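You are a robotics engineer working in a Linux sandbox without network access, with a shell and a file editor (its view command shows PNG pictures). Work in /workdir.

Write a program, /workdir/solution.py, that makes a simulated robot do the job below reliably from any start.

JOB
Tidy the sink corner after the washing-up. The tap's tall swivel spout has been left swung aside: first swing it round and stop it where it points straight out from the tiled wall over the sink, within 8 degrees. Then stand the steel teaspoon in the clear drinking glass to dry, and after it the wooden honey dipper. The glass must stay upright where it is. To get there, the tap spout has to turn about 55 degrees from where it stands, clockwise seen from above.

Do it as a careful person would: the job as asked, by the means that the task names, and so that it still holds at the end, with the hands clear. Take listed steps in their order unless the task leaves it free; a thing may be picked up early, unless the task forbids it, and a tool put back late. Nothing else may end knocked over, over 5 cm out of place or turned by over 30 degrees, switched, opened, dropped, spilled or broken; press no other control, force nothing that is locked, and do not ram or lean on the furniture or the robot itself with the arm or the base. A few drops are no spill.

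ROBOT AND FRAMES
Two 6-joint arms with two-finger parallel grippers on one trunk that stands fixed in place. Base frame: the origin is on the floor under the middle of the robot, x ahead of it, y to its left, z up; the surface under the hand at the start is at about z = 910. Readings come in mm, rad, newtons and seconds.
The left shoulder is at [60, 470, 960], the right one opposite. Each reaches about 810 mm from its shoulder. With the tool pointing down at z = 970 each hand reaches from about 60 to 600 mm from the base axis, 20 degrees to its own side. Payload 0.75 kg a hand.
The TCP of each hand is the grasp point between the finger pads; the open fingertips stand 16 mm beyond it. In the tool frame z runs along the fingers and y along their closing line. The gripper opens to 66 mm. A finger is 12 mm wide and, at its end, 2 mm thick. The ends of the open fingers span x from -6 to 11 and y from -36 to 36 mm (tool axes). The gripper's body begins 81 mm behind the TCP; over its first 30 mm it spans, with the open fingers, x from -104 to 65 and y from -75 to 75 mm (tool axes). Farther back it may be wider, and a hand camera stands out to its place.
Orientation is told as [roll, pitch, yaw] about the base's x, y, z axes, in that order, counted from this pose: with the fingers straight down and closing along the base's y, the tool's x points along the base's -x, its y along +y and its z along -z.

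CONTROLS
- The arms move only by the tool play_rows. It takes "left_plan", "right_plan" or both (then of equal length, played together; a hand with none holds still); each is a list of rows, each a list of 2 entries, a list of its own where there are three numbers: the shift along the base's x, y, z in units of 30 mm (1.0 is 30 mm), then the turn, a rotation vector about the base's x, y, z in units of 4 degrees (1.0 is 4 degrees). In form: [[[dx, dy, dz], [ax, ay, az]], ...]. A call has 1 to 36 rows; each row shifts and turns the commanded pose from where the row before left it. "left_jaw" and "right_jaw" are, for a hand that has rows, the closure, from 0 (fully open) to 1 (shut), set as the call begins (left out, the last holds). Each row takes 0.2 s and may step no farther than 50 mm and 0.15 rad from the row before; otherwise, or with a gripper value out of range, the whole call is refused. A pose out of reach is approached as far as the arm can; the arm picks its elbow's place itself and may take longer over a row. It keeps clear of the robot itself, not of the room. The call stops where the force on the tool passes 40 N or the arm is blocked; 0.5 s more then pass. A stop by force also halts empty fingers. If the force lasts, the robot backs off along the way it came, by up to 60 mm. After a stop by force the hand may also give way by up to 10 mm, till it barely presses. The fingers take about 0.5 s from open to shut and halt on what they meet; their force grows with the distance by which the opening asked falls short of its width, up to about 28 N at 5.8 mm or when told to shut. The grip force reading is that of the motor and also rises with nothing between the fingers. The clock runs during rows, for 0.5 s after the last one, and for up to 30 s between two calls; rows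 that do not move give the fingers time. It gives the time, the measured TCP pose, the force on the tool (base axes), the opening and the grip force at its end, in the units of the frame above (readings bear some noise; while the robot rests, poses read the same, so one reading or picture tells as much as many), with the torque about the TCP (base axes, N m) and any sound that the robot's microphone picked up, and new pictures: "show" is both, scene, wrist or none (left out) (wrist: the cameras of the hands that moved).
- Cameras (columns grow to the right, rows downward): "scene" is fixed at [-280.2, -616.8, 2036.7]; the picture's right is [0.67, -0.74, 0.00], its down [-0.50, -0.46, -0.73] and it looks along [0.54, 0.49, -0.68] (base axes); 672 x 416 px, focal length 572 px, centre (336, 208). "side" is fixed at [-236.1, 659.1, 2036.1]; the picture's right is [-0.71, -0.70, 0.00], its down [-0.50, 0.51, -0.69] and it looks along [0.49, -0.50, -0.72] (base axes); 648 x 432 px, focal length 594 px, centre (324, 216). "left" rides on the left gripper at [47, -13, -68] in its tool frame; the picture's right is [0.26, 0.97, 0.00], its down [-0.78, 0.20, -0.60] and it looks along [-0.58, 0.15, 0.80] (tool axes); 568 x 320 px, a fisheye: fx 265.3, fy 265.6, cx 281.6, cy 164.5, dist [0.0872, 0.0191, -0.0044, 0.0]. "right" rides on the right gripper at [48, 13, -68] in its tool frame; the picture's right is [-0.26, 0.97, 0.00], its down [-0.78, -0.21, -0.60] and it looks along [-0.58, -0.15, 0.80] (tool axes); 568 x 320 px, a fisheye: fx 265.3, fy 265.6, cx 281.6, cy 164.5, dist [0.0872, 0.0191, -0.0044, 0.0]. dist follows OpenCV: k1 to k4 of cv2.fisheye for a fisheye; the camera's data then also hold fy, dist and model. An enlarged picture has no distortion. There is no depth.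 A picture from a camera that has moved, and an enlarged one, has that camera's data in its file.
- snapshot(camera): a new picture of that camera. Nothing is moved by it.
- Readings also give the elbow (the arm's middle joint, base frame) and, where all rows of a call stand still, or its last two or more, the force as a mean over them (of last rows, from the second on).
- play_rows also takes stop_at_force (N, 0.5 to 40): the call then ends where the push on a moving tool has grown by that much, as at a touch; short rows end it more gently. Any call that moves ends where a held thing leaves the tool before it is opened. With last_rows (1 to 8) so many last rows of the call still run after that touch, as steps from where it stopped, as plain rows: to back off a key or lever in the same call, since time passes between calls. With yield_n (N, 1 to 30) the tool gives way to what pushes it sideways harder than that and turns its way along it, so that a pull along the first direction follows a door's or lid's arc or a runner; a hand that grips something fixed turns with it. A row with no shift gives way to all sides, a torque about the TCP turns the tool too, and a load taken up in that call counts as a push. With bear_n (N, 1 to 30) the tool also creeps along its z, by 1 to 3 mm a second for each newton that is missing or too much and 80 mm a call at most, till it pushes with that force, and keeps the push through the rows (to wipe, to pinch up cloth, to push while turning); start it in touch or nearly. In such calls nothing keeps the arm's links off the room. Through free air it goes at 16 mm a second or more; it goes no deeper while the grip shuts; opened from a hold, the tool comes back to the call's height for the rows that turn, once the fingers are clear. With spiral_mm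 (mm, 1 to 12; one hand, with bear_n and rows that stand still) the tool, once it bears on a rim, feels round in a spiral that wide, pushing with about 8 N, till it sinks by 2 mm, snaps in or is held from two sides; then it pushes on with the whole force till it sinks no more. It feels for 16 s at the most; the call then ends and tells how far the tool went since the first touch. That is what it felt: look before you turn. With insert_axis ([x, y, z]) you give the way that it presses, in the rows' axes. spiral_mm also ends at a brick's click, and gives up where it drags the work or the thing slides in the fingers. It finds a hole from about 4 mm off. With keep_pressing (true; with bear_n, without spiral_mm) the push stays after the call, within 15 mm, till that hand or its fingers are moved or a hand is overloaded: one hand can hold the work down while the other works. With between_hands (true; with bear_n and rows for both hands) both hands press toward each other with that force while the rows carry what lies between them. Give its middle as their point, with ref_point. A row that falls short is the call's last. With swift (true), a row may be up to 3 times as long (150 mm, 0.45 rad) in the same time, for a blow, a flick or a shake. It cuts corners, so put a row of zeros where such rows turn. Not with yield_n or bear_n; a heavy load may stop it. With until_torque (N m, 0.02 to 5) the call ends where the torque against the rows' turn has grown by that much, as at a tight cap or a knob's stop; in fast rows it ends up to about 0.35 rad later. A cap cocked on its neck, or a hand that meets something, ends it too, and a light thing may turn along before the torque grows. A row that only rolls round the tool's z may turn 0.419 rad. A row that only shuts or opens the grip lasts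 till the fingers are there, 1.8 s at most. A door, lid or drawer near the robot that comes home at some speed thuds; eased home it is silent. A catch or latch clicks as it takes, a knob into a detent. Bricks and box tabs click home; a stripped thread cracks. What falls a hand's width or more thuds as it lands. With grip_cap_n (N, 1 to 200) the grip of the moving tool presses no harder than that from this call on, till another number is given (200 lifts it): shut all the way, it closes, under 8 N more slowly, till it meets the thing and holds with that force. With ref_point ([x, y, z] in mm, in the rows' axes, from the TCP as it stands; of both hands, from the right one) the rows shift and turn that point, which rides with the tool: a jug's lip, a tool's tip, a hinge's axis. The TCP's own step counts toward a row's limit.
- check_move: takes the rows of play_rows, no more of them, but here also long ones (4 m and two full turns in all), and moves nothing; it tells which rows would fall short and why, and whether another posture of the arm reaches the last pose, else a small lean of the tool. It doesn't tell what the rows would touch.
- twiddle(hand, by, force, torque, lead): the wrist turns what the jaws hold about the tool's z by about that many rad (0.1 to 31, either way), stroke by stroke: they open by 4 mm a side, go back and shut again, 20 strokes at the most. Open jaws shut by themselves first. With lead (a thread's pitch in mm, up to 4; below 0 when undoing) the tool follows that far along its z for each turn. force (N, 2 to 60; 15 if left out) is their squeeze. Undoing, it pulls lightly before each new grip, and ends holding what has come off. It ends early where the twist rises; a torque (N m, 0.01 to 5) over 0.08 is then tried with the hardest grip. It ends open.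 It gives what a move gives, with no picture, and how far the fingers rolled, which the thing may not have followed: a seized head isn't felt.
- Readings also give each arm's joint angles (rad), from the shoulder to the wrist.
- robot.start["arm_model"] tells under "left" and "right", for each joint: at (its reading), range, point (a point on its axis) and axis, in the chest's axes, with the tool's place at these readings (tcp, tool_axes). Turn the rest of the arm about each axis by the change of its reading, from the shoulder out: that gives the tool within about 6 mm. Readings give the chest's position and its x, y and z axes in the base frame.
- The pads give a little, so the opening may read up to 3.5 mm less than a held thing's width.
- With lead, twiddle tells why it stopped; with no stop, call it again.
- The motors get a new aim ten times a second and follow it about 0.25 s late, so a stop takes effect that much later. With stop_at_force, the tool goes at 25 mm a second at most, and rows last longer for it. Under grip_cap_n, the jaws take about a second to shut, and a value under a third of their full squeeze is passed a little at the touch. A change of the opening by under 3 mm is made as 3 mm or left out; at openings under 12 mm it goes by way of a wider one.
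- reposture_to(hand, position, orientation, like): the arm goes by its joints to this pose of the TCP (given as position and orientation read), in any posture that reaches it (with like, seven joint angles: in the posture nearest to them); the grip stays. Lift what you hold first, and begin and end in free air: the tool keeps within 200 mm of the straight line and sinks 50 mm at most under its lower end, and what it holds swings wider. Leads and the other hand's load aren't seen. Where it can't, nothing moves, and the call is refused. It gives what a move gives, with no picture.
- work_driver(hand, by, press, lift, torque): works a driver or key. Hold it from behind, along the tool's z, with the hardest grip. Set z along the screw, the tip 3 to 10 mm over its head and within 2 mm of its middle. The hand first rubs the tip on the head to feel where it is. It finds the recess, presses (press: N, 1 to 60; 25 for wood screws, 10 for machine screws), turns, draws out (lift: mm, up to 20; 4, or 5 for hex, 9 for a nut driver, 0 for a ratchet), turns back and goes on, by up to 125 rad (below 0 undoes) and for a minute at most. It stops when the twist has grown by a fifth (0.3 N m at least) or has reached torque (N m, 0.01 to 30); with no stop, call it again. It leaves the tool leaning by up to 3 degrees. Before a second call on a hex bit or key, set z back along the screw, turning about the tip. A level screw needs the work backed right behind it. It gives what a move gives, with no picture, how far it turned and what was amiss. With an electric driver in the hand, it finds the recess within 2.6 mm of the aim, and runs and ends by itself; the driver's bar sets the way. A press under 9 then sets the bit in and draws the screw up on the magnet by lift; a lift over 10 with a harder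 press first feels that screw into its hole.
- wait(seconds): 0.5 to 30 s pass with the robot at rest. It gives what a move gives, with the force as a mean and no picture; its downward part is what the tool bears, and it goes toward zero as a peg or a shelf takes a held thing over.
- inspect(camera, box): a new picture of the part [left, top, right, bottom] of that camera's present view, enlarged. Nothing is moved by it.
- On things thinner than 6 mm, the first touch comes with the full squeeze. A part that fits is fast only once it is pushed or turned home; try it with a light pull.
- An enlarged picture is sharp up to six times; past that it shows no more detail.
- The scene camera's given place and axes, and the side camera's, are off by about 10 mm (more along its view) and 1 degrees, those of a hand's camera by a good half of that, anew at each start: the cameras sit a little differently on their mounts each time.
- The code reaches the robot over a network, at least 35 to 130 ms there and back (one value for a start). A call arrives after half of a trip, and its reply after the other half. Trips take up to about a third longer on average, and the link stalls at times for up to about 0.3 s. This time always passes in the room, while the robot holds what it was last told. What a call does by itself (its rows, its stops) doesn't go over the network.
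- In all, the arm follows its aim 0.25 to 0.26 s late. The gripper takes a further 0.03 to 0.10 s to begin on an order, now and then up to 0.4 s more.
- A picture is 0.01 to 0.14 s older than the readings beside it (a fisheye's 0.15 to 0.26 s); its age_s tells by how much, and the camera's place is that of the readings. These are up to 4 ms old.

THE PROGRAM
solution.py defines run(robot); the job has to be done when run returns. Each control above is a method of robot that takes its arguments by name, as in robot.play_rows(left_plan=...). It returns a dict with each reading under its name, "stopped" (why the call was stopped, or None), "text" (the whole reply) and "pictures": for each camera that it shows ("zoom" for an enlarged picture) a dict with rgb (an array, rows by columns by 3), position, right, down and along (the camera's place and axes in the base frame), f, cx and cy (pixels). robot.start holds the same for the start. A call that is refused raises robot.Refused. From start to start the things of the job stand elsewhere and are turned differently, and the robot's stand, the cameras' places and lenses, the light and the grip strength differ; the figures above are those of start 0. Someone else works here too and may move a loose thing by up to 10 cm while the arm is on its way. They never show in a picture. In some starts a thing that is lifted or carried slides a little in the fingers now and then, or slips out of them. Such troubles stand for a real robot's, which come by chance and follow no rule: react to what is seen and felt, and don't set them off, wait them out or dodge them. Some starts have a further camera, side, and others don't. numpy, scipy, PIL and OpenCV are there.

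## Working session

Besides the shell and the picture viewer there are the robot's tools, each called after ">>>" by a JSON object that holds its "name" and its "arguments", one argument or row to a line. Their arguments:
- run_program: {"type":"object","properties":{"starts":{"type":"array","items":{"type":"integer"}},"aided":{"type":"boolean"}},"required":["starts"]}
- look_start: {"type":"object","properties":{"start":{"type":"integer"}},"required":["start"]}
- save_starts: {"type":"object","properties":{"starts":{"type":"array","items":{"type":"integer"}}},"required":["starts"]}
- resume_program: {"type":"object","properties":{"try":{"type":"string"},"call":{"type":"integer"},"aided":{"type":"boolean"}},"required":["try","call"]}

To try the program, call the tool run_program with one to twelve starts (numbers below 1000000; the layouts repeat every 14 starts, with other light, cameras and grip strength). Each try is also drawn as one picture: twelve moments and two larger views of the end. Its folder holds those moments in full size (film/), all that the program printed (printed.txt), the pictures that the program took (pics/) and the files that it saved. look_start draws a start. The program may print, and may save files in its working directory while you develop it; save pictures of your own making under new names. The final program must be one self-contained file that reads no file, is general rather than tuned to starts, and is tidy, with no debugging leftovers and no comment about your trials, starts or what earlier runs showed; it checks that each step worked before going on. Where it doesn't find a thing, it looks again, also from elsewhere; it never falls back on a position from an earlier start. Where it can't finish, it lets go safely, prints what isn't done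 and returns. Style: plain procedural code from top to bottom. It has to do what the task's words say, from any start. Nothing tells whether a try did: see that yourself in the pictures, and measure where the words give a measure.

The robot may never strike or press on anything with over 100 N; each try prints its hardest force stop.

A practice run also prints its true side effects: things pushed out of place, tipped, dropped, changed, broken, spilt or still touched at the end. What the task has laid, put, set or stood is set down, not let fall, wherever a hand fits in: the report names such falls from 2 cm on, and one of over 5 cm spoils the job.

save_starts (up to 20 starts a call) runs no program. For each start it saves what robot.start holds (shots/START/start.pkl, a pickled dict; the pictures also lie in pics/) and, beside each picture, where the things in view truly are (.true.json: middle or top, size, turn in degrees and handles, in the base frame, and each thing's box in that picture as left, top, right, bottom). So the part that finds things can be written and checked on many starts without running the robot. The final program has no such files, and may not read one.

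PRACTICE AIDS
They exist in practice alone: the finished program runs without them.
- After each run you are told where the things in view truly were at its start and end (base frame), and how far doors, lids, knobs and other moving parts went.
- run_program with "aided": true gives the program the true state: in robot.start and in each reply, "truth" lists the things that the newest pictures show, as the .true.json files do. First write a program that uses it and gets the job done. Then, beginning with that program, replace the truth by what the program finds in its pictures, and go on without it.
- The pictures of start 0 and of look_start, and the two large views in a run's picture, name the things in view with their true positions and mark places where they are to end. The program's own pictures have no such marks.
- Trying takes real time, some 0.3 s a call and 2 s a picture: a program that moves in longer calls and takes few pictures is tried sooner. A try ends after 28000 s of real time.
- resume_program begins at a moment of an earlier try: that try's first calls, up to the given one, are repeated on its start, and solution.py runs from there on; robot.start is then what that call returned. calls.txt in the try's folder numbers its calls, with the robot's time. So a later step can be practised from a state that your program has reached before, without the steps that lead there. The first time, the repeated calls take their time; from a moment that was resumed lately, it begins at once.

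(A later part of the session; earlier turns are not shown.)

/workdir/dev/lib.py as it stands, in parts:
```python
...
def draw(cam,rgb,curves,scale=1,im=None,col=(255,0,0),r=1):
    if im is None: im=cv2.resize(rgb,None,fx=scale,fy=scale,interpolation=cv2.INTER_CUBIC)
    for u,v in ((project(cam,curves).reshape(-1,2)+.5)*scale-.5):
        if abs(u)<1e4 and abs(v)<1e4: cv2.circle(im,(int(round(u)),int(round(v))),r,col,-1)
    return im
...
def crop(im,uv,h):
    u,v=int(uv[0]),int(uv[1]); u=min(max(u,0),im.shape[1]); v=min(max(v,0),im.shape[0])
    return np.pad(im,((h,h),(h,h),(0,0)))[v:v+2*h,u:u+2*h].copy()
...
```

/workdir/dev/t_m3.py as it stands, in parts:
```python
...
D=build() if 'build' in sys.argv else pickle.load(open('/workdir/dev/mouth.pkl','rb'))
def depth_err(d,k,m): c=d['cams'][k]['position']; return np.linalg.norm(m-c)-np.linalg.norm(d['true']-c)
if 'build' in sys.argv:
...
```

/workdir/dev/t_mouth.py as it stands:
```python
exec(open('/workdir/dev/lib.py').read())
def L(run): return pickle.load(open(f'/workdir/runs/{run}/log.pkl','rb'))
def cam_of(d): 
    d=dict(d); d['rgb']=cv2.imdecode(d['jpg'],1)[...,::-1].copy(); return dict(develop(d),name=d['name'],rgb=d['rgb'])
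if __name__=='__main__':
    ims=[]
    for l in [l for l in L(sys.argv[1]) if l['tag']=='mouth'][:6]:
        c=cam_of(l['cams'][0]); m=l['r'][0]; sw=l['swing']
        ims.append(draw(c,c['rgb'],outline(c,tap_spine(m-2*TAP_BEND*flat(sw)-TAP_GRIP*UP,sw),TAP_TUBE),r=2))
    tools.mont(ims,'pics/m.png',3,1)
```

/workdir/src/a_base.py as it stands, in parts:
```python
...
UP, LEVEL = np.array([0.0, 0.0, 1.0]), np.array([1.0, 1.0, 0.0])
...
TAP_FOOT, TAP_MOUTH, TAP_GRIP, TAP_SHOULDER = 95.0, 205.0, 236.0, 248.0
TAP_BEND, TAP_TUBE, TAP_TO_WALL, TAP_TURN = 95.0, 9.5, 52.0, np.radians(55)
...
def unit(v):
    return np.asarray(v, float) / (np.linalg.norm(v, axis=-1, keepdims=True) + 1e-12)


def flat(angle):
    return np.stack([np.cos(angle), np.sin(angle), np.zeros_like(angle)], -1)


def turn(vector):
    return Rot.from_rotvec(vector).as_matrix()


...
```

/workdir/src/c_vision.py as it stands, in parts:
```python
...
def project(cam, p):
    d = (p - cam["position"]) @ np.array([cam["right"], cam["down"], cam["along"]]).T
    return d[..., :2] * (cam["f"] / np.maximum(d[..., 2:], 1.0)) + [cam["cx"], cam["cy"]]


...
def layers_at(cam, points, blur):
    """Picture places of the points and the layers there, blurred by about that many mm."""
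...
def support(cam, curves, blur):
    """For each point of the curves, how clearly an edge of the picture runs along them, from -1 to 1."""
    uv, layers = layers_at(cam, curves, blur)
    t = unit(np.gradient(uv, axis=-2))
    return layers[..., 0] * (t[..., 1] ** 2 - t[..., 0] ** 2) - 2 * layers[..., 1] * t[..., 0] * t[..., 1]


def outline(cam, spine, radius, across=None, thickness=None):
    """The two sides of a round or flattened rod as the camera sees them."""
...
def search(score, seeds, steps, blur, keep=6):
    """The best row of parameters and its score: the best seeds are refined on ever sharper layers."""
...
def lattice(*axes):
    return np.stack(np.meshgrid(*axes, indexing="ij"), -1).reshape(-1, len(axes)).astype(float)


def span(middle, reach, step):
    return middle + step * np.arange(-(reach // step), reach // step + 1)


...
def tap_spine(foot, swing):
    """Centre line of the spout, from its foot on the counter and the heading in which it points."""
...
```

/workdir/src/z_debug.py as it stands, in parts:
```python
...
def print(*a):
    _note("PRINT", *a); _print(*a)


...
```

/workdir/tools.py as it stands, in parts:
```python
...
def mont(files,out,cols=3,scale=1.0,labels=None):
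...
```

View /workdir/pics/m.png

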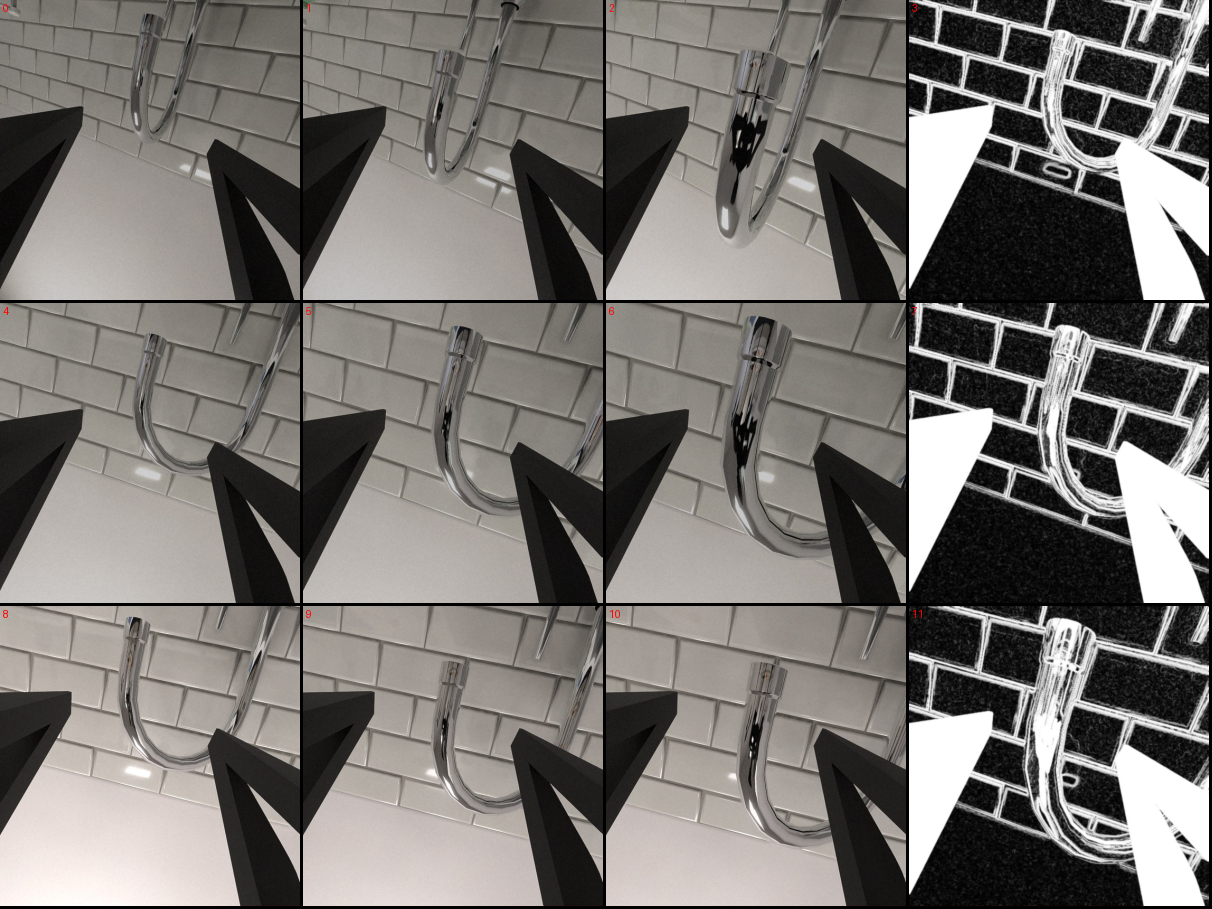

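```bash
cd /workdir && cat > dev/t_m4.py <<'E'
exec(open('/workdir/dev/t_m3.py').read())
P=dict(tube=9.5,noz=11.5,nl=18,halo=0.3,wn=0.35,wl=0.1,keep=6,rot=0.35,ks=(0,1,2),show=0)
for a in sys.argv[1:]:
    if '=' in a: k,v=a.split('='); P[k]=eval(v)
def model(rows,mouth,swing):
    R=turn(rows[:,3:])
    base=tap_spine(-2*TAP_BEND*flat(swing)-TAP_GRIP*UP,swing)[4:-2]
    noz=(TAP_MOUTH-TAP_GRIP+np.linspace(2,P['nl']-2,4))[:,None]*UP
    ends=(TAP_MOUTH-TAP_GRIP+np.array([0,P['nl']]))[:,None]*UP
    return [(mouth+rows[:,:3])[:,None]+x@R.transpose(0,2,1) for x in (base,noz,ends)]
def find_mouth2(cam,mouth,swing,reach,lean):
    def score(rows,blur):
        tube,noz,ends=model(rows,mouth,swing)
        t=support(cam,outline(cam,tube,P['tube']),blur).mean((1,2))
        o=outline(cam,noz,P['noz'])
        n=support(cam,o,blur).mean((1,2))
        side=(o[:,0,0]-o[:,1,0])[:,None,None]
        l=support(cam,ends[:,:,None]+np.array([-.3,0,.3])[:,None]*side,blur+1).mean((1,2))
        tot=(1-P['wn']-P['wl'])*t+P['wn']*n+P['wl']*l
        if P['halo']:
            near=np.concatenate([tube[:,-10:],noz[:,::-1]],1); r=np.r_[np.full(10,P['tube']),np.full(4,P['noz'])]
            out=layers_at(cam,outline(cam,near,r+4),blur)[1][...,4].mean((1,2))
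            tot+=P['halo']*(0.5-out)
        return tot-(rows[:,3:]**2).sum(1)/P['rot']**2*0.25-(rows[:,:3]**2).sum(1)/(6*reach)**2
    step=reach/9
    row,sure=search(score,lattice(*[span(0,reach,step)]*3,*lean[:,None]),[step]*3+[0.04]*3,step/2,keep=P['keep'])
    return mouth+row[:3],row[3:],sure
rng=np.random.default_rng(0); E=[]; SU=[]; ims=[]; t0=time.time(); RO=[]
for d in D:
    m=d['true']+rng.normal(0,15,3); lean=np.zeros(3); e=[]; su=[]
    for k,reach in zip(range(3),(81,36,22)):
        c=cam_of(d['cams'][k]); m,lean,sure=find_mouth2(c,m,d['swing'],reach,lean); e.append(depth_err(d,k,m)); su.append(sure)
        if P['show'] and k==2:
            tube,noz,ends=model(np.r_[0,0,0,lean][None],m,d['swing'])
            im=draw(c,c['rgb'],np.concatenate([outline(c,tube,P['tube']),outline(c,noz,P['noz'])],2),r=3)
            im=cv2.resize(im[:,130:470],(170,284),interpolation=cv2.INTER_AREA); cv2.putText(im,'%.0f'%e[-1],(100,20),0,0.6,(255,255,0),2); ims.append(im)
    E.append(e); SU.append(su); RO.append(lean)
E=np.array(E); SU=np.array(SU)
print(sys.argv[1:],'mean',E.mean(0),'sd',E.std(0),'2-1 sd',(E[:,2]-E[:,1]).std().round(1),'1-0',(E[:,1]-E[:,0]).std().round(1),'sure',SU.mean(0),SU.min(0),'rot',np.degrees(np.std(RO,0)),'%.1fs'%((time.time()-t0)/len(D)/3))
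if P['show']:
    for k in range(3): print(' '.join('%.0f'%v for v in E[:,k]))
    tools.mont(ims[-24:],'pics/m.png',8,1)
E
(python dev/t_m4.py show=1 &  python dev/t_m4.py halo=0; wait)
```

```text
['halo=0'] mean [ 9.11 10.59 10.39] sd [20.87 18.45 19.38] 2-1 sd 7.2 1-0 10.4 sure [0.58 0.55 0.49] [0.49 0.45 0.4 ] rot [1.95 2.13 2.46] 0.7s
['show=1'] mean [3.21 0.55 0.01] sd [13.7  15.1  15.92] 2-1 sd 7.6 1-0 15.4 sure [0.62 0.6  0.57] [0.47 0.5  0.45] rot [1.53 2.03 1.43] 0.9s
-8 -1 11 25 -7 20 10 -8 11 -14 -13 5 -3 12 -14 -30 4 32 28 -7 13 -2 2 10 17 22 -23 23 -21 -8 13 15 -4 14 6 -5 10 2 18 5 -2 -14 -15 5 6 4 -0 13
6 -9 -1 -8 -11 21 -13 -19 21 -4 9 21 4 -14 -18 -23 21 11 4 10 15 4 -23 5 14 -1 -15 0 2 -15 -10 6 -17 -17 3 -4 9 -4 44 11 -7 -12 -15 -4 -2 3 0 46
-6 -1 1 -6 -14 14 -5 -11 21 -3 1 3 1 -24 -13 -26 12 9 9 8 6 2 -24 18 7 -0 -15 19 -17 -18 -13 -2 -16 -22 3 -10 17 13 51 10 -9 -15 -12 4 -4 5 5 49
```

View /workdir/pics/m.png

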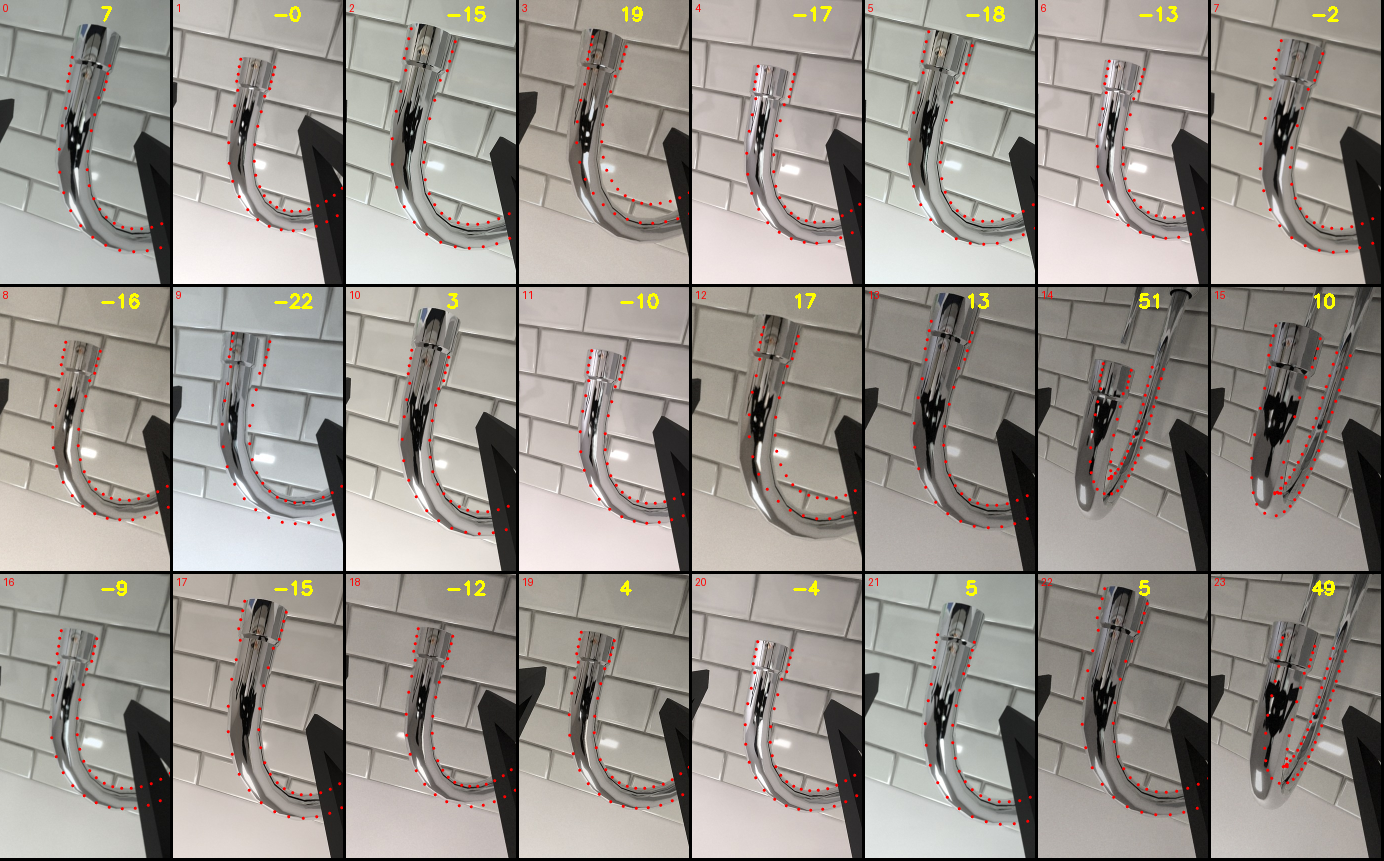

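```bash
cd /workdir && cat > dev/t_m5.py <<'E'
exec(open('/workdir/dev/t_m3.py').read())
P=dict(tube=9.5,noz=11.5,nl=18,halo=0.3,ins=0.0,wn=0.35,wl=0.3,keep=6,top=70,show=0,k=2,out=4,pri=1.0)
for a in sys.argv[1:]:
    if '=' in a: k,v=a.split('='); P[k]=eval(v)
def model(cam,rows,lip,swing):
    sight=lip-cam['position']; side=unit(np.cross(UP,sight))
    at=cam['position']+(sight+rows[:,:1]*side+rows[:,1:2]*UP)*(1+rows[:,2:3]/np.linalg.norm(sight))
    axis=unit(UP+rows[:,3:]*side)
    s=np.r_[np.linspace(2,P['nl']-2,4),np.linspace(P['nl']+4,P['top'],7)]
    back=TAP_BEND-np.sqrt(TAP_BEND**2-np.maximum(s-43,0)**2)
    spine=at[:,None]+s[:,None]*axis[:,None]-back[:,None]*flat(swing)
    ang=np.linspace(-0.8,0.8,5)[:,None]
    across=np.cross(axis,unit(sight*LEVEL)); 
    arc=P['noz']*(np.sin(ang)*across[:,None]-np.cos(ang)*unit(sight*LEVEL))
    rims=at[:,None,None]+np.array([0,P['nl']])[:,None,None]*axis[:,None,None]+arc[:,None]
    return at,spine,np.where(s<P['nl'],P['noz'],P['tube']),rims,axis
def find_mouth2(cam,lip,swing,reach):
    def score(rows,blur):
        at,spine,r,rims,axis=model(cam,rows,lip,swing)
        e=support(cam,outline(cam,spine,r),blur).mean(1)
        l=support(cam,rims,blur).mean((1,2))
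        tot=(1-P['wn']-P['wl'])*e[:,4:].mean(1)+P['wn']*e[:,:4].mean(1)+P['wl']*l
        out=layers_at(cam,outline(cam,spine,r+P['out']),blur)[1][...,4].mean((1,2))
        end=layers_at(cam,rims[:,0]-(P['out']+2)*axis[:,None],blur)[1][...,4].mean(1)
        tot+=P['halo']*(0.5-0.7*out-0.3*end)
        if P['ins']: tot+=P['ins']*(layers_at(cam,outline(cam,spine,r-3),blur)[1][...,4].mean((1,2))-0.8)
        return tot-rows[:,3]**2-P['pri']*(rows[:,:3]**2).sum(1)/(6*reach)**2
    step=max(reach/24,1.5)
    row,sure=search(score,lattice(span(0,reach,step),span(0,reach,step),span(0,reach,reach/3),[0]),[step,step,reach/4,0.05],step/2,keep=P['keep'])
    return model(cam,row[None],lip,swing),sure
rng=np.random.default_rng(0); E=[]; SU=[]; ims=[]; t0=time.time(); LAT=[]
dz=(TAP_GRIP-TAP_MOUTH)*UP
for d in D:
    m=d['true']+rng.normal(0,15,3); e=[]; su=[]; ms=[]
    for k,reach in zip(range(3),(72,36,24)):
        c=cam_of(d['cams'][k]); mod,sure=find_mouth2(c,m-dz,d['swing'],reach); m=mod[0][0]+dz; e.append(depth_err(d,k,m)); su.append(sure); ms.append(m)
        if P['show'] and k==P['k']:
            im=draw(c,c['rgb'],np.concatenate([outline(c,mod[1],mod[2]),mod[3]],2),r=2)
            im=crop(im,project(c,m),130)[:,45:-45]; cv2.putText(im,'%.0f'%e[-1],(120,20),0,0.6,(255,255,0),2); ims.append(im)
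    E.append(e); SU.append(su); LAT.append(ms[2]-ms[1])
E=np.array(E); SU=np.array(SU)
print(sys.argv[1:],'mean',E.mean(0),'sd',E.std(0),'2-1 sd',(E[:,2]-E[:,1]).std().round(1),'1-0',(E[:,1]-E[:,0]).std().round(1),'sure',SU.mean(0),SU.min(0),'%.1fs'%((time.time()-t0)/len(D)/3))
if P['show']:
    for k in range(3): print(' '.join('%.0f'%v for v in E[:,k]))
    tools.mont(ims[-24:],'pics/m.png',8,1)
E
(python dev/t_m5.py show=1 &  python dev/t_m5.py ins=0.3; wait)
```

```text
['show=1'] mean [-6.6  -4.2  -0.63] sd [16.61 12.43 11.53] 2-1 sd 9.4 1-0 14.6 sure [0.73 0.75 0.75] [0.61 0.63 0.53] 0.2s
24 -9 12 -19 -3 -10 -15 -22 -27 38 -17 -11 4 -25 -11 -26 30 -5 10 -25 -15 -1 -16 -20 -20 -5 -6 32 -4 -8 -4 -23 -25 -27 -21 -1 32 -7 -4 -4 10 -24 -14 -12 14 -17 -10 -9
5 -15 -10 -10 -17 9 -9 -24 -7 7 11 6 5 -26 -5 -17 4 -2 -3 -20 -11 11 -24 -15 9 11 -16 17 -5 -3 -0 -11 -17 -21 -13 -0 20 17 -11 15 -12 -20 -17 -4 -6 6 17 1
5 4 9 6 -1 8 -8 -9 -6 -3 6 -3 6 -29 -20 -9 20 13 5 -5 4 -6 -22 2 7 12 -3 10 -3 -4 3 -7 -27 -9 -9 5 23 15 -16 13 -19 -5 -10 -10 10 4 14 8
['ins=0.3'] mean [-5.55 -1.26  0.21] sd [17.07 14.44 12.27] 2-1 sd 9.5 1-0 15.8 sure [0.7  0.71 0.7 ] [0.53 0.58 0.55] 0.3s
```

View /workdir/pics/m.png

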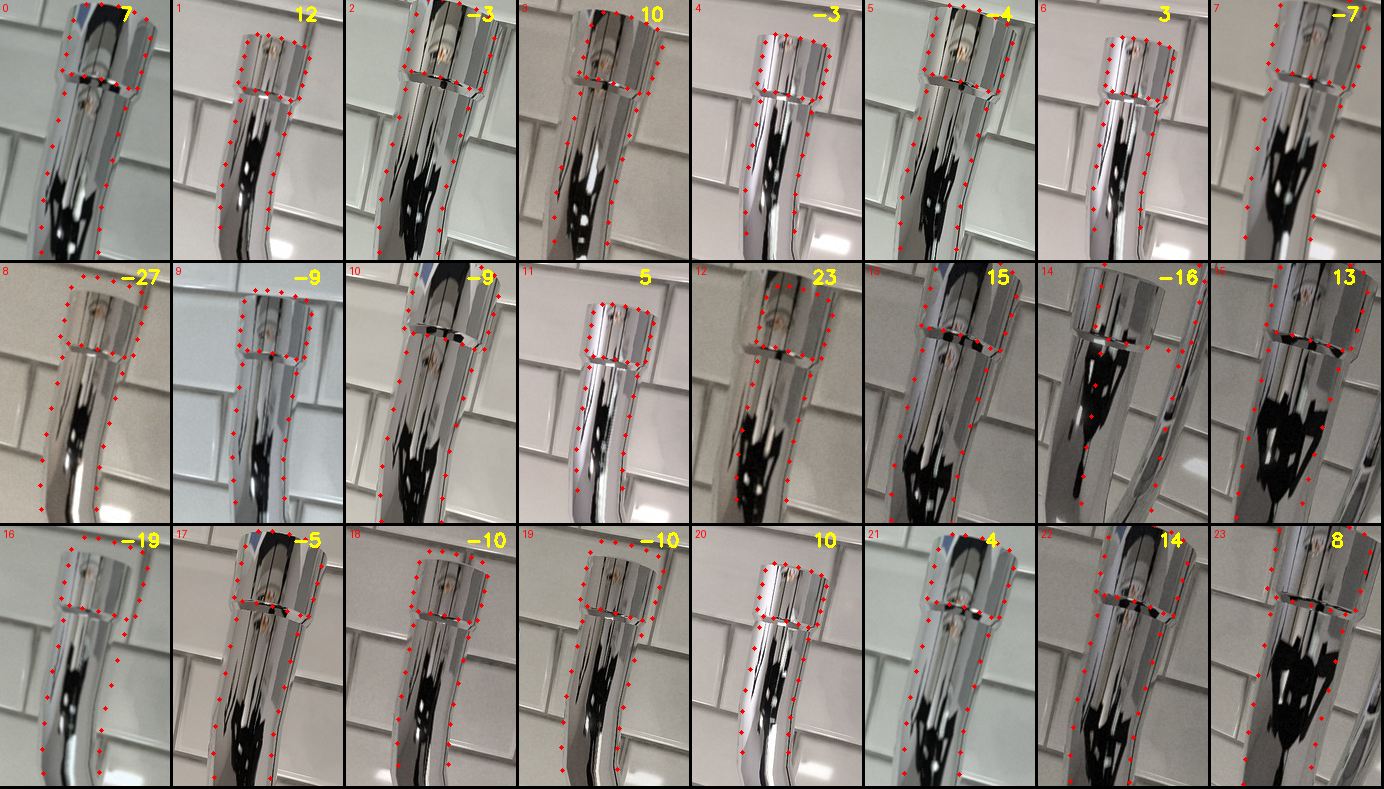

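```bash
cd /workdir && ls && cat build.sh && wc -l src/*.py && cat dev/t_m5.py && cat dev/t_m3.py
```

```text
build.sh
dev
pics
runs
shots
sol_021_clean.py.txt
solution.py
src
src_bak_016
src_bak_017
src_bak_019
src_bak_020
start0
tools.py
#!/bin/sh
# build.sh [debug|noside]
cd /workdir
cat src/[a-y]_*.py > solution.py
if [ -n "$1" ]; then cat src/z_debug.py >> solution.py; fi
if [ "$1" = noside ]; then sed -i 's/^NO_SIDE = False/NO_SIDE = True/' solution.py; fi
if [ "$1" = tap ]; then sed -i 's/^TAP_ONLY = False/TAP_ONLY = True/' solution.py; fi
python -c "import solution" && wc -l solution.py
rm -rf __pycache__
  156 src/a_base.py
  380 src/c_vision.py
   52 src/d_views.py
  258 src/e_plan.py
  152 src/f_move.py
  415 src/g_job.py
  136 src/z_debug.py
 1549 total
exec(open('/workdir/dev/t_m3.py').read())
P=dict(tube=9.5,noz=11.5,nl=18,halo=0.3,ins=0.0,wn=0.35,wl=0.3,keep=6,top=70,show=0,k=2,out=4,pri=1.0)
for a in sys.argv[1:]:
    if '=' in a: k,v=a.split('='); P[k]=eval(v)
def model(cam,rows,lip,swing):
    sight=lip-cam['position']; side=unit(np.cross(UP,sight))
    at=cam['position']+(sight+rows[:,:1]*side+rows[:,1:2]*UP)*(1+rows[:,2:3]/np.linalg.norm(sight))
    axis=unit(UP+rows[:,3:]*side)
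    s=np.r_[np.linspace(2,P['nl']-2,4),np.linspace(P['nl']+4,P['top'],7)]
    back=TAP_BEND-np.sqrt(TAP_BEND**2-np.maximum(s-43,0)**2)
    spine=at[:,None]+s[:,None]*axis[:,None]-back[:,None]*flat(swing)
    ang=np.linspace(-0.8,0.8,5)[:,None]
    across=np.cross(axis,unit(sight*LEVEL)); 
    arc=P['noz']*(np.sin(ang)*across[:,None]-np.cos(ang)*unit(sight*LEVEL))
    rims=at[:,None,None]+np.array([0,P['nl']])[:,None,None]*axis[:,None,None]+arc[:,None]
    return at,spine,np.where(s<P['nl'],P['noz'],P['tube']),rims,axis
def find_mouth2(cam,lip,swing,reach):
    def score(rows,blur):
        at,spine,r,rims,axis=model(cam,rows,lip,swing)
        e=support(cam,outline(cam,spine,r),blur).mean(1)
        l=support(cam,rims,blur).mean((1,2))
        tot=(1-P['wn']-P['wl'])*e[:,4:].mean(1)+P['wn']*e[:,:4].mean(1)+P['wl']*l
        out=layers_at(cam,outline(cam,spine,r+P['out']),blur)[1][...,4].mean((1,2))
        end=layers_at(cam,rims[:,0]-(P['out']+2)*axis[:,None],blur)[1][...,4].mean(1)
        tot+=P['halo']*(0.5-0.7*out-0.3*end)
        if P['ins']: tot+=P['ins']*(layers_at(cam,outline(cam,spine,r-3),blur)[1][...,4].mean((1,2))-0.8)
        return tot-rows[:,3]**2-P['pri']*(rows[:,:3]**2).sum(1)/(6*reach)**2
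    step=max(reach/24,1.5)
    row,sure=search(score,lattice(span(0,reach,step),span(0,reach,step),span(0,reach,reach/3),[0]),[step,step,reach/4,0.05],step/2,keep=P['keep'])
    return model(cam,row[None],lip,swing),sure
rng=np.random.default_rng(0); E=[]; SU=[]; ims=[]; t0=time.time(); LAT=[]
dz=(TAP_GRIP-TAP_MOUTH)*UP
for d in D:
    m=d['true']+rng.normal(0,15,3); e=[]; su=[]; ms=[]
    for k,reach in zip(range(3),(72,36,24)):
        c=cam_of(d['cams'][k]); mod,sure=find_mouth2(c,m-dz,d['swing'],reach); m=mod[0][0]+dz; e.append(depth_err(d,k,m)); su.append(sure); ms.append(m)
        if P['show'] and k==P['k']:
            im=draw(c,c['rgb'],np.concatenate([outline(c,mod[1],mod[2]),mod[3]],2),r=2)
            im=crop(im,project(c,m),130)[:,45:-45]; cv2.putText(im,'%.0f'%e[-1],(120,20),0,0.6,(255,255,0),2); ims.append(im)
    E.append(e); SU.append(su); LAT.append(ms[2]-ms[1])
E=np.array(E); SU=np.array(SU)
print(sys.argv[1:],'mean',E.mean(0),'sd',E.std(0),'2-1 sd',(E[:,2]-E[:,1]).std().round(1),'1-0',(E[:,1]-E[:,0]).std().round(1),'sure',SU.mean(0),SU.min(0),'%.1fs'%((time.time()-t0)/len(D)/3))
if P['show']:
    for k in range(3): print(' '.join('%.0f'%v for v in E[:,k]))
    tools.mont(ims[-24:],'pics/m.png',8,1)
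__name__='x'
exec(open('/workdir/dev/t_mouth.py').read())
import os
def build():
    D=[]
    for run in sorted(os.listdir('/workdir/runs')):
        if run<'013' or not os.path.exists(f'/workdir/runs/{run}/log.pkl'): continue
        ms=[l for l in L(run) if l['tag']=='mouth' and l['T']]
        for k in range(0,len(ms)-2,3):
            g=ms[k:k+3]
            if g[2]['k']-g[0]['k']>9: continue
            T=g[0]['T']['tap spout']; a=np.radians(180+T['now']); piv=np.array(T['pivot']); 
            true=np.array([piv[0],piv[1],910])+190*flat(a)+TAP_GRIP*UP
            D.append(dict(run=run,cams=[l['cams'][0] for l in g],est=[l['r'][0] for l in g],swing=g[0]['swing'],true=true,a=a,h=T['handles'][0]))
    pickle.dump(D,open('/workdir/dev/mouth.pkl','wb')); return D
D=build() if 'build' in sys.argv else pickle.load(open('/workdir/dev/mouth.pkl','rb'))
def depth_err(d,k,m): c=d['cams'][k]['position']; return np.linalg.norm(m-c)-np.linalg.norm(d['true']-c)
if 'build' in sys.argv:
    print(len(D),D[0]['true']-D[0]['h'],D[0]['cams'][0]['f'],cam_of(D[0]['cams'][0])['rgb'].shape)
    for k in range(3): print(k,'dist %.0f'%np.mean([np.linalg.norm(d['true']-d['cams'][k]['position']) for d in D]),' '.join('%.0f'%depth_err(d,k,d['est'][k]) for d in D))
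    ims=[cv2.resize(cam_of(d['cams'][k])['rgb'],(300,300),interpolation=cv2.INTER_AREA) for d in (D[-1],D[-2],D[-6]) for k in range(3)]
    ims+=[cv2.resize(np.repeat((cam_of(D[-2]['cams'][k])['layers'][1][...,4:5].astype(float)/FULL*255).clip(0,255).astype(np.uint8),3,2),(300,300),interpolation=cv2.INTER_AREA) for k in range(3)]
    tools.mont([ims[i] for i in (0,1,2,9,3,4,5,10,6,7,8,11)],'pics/m.png',4,1)
```

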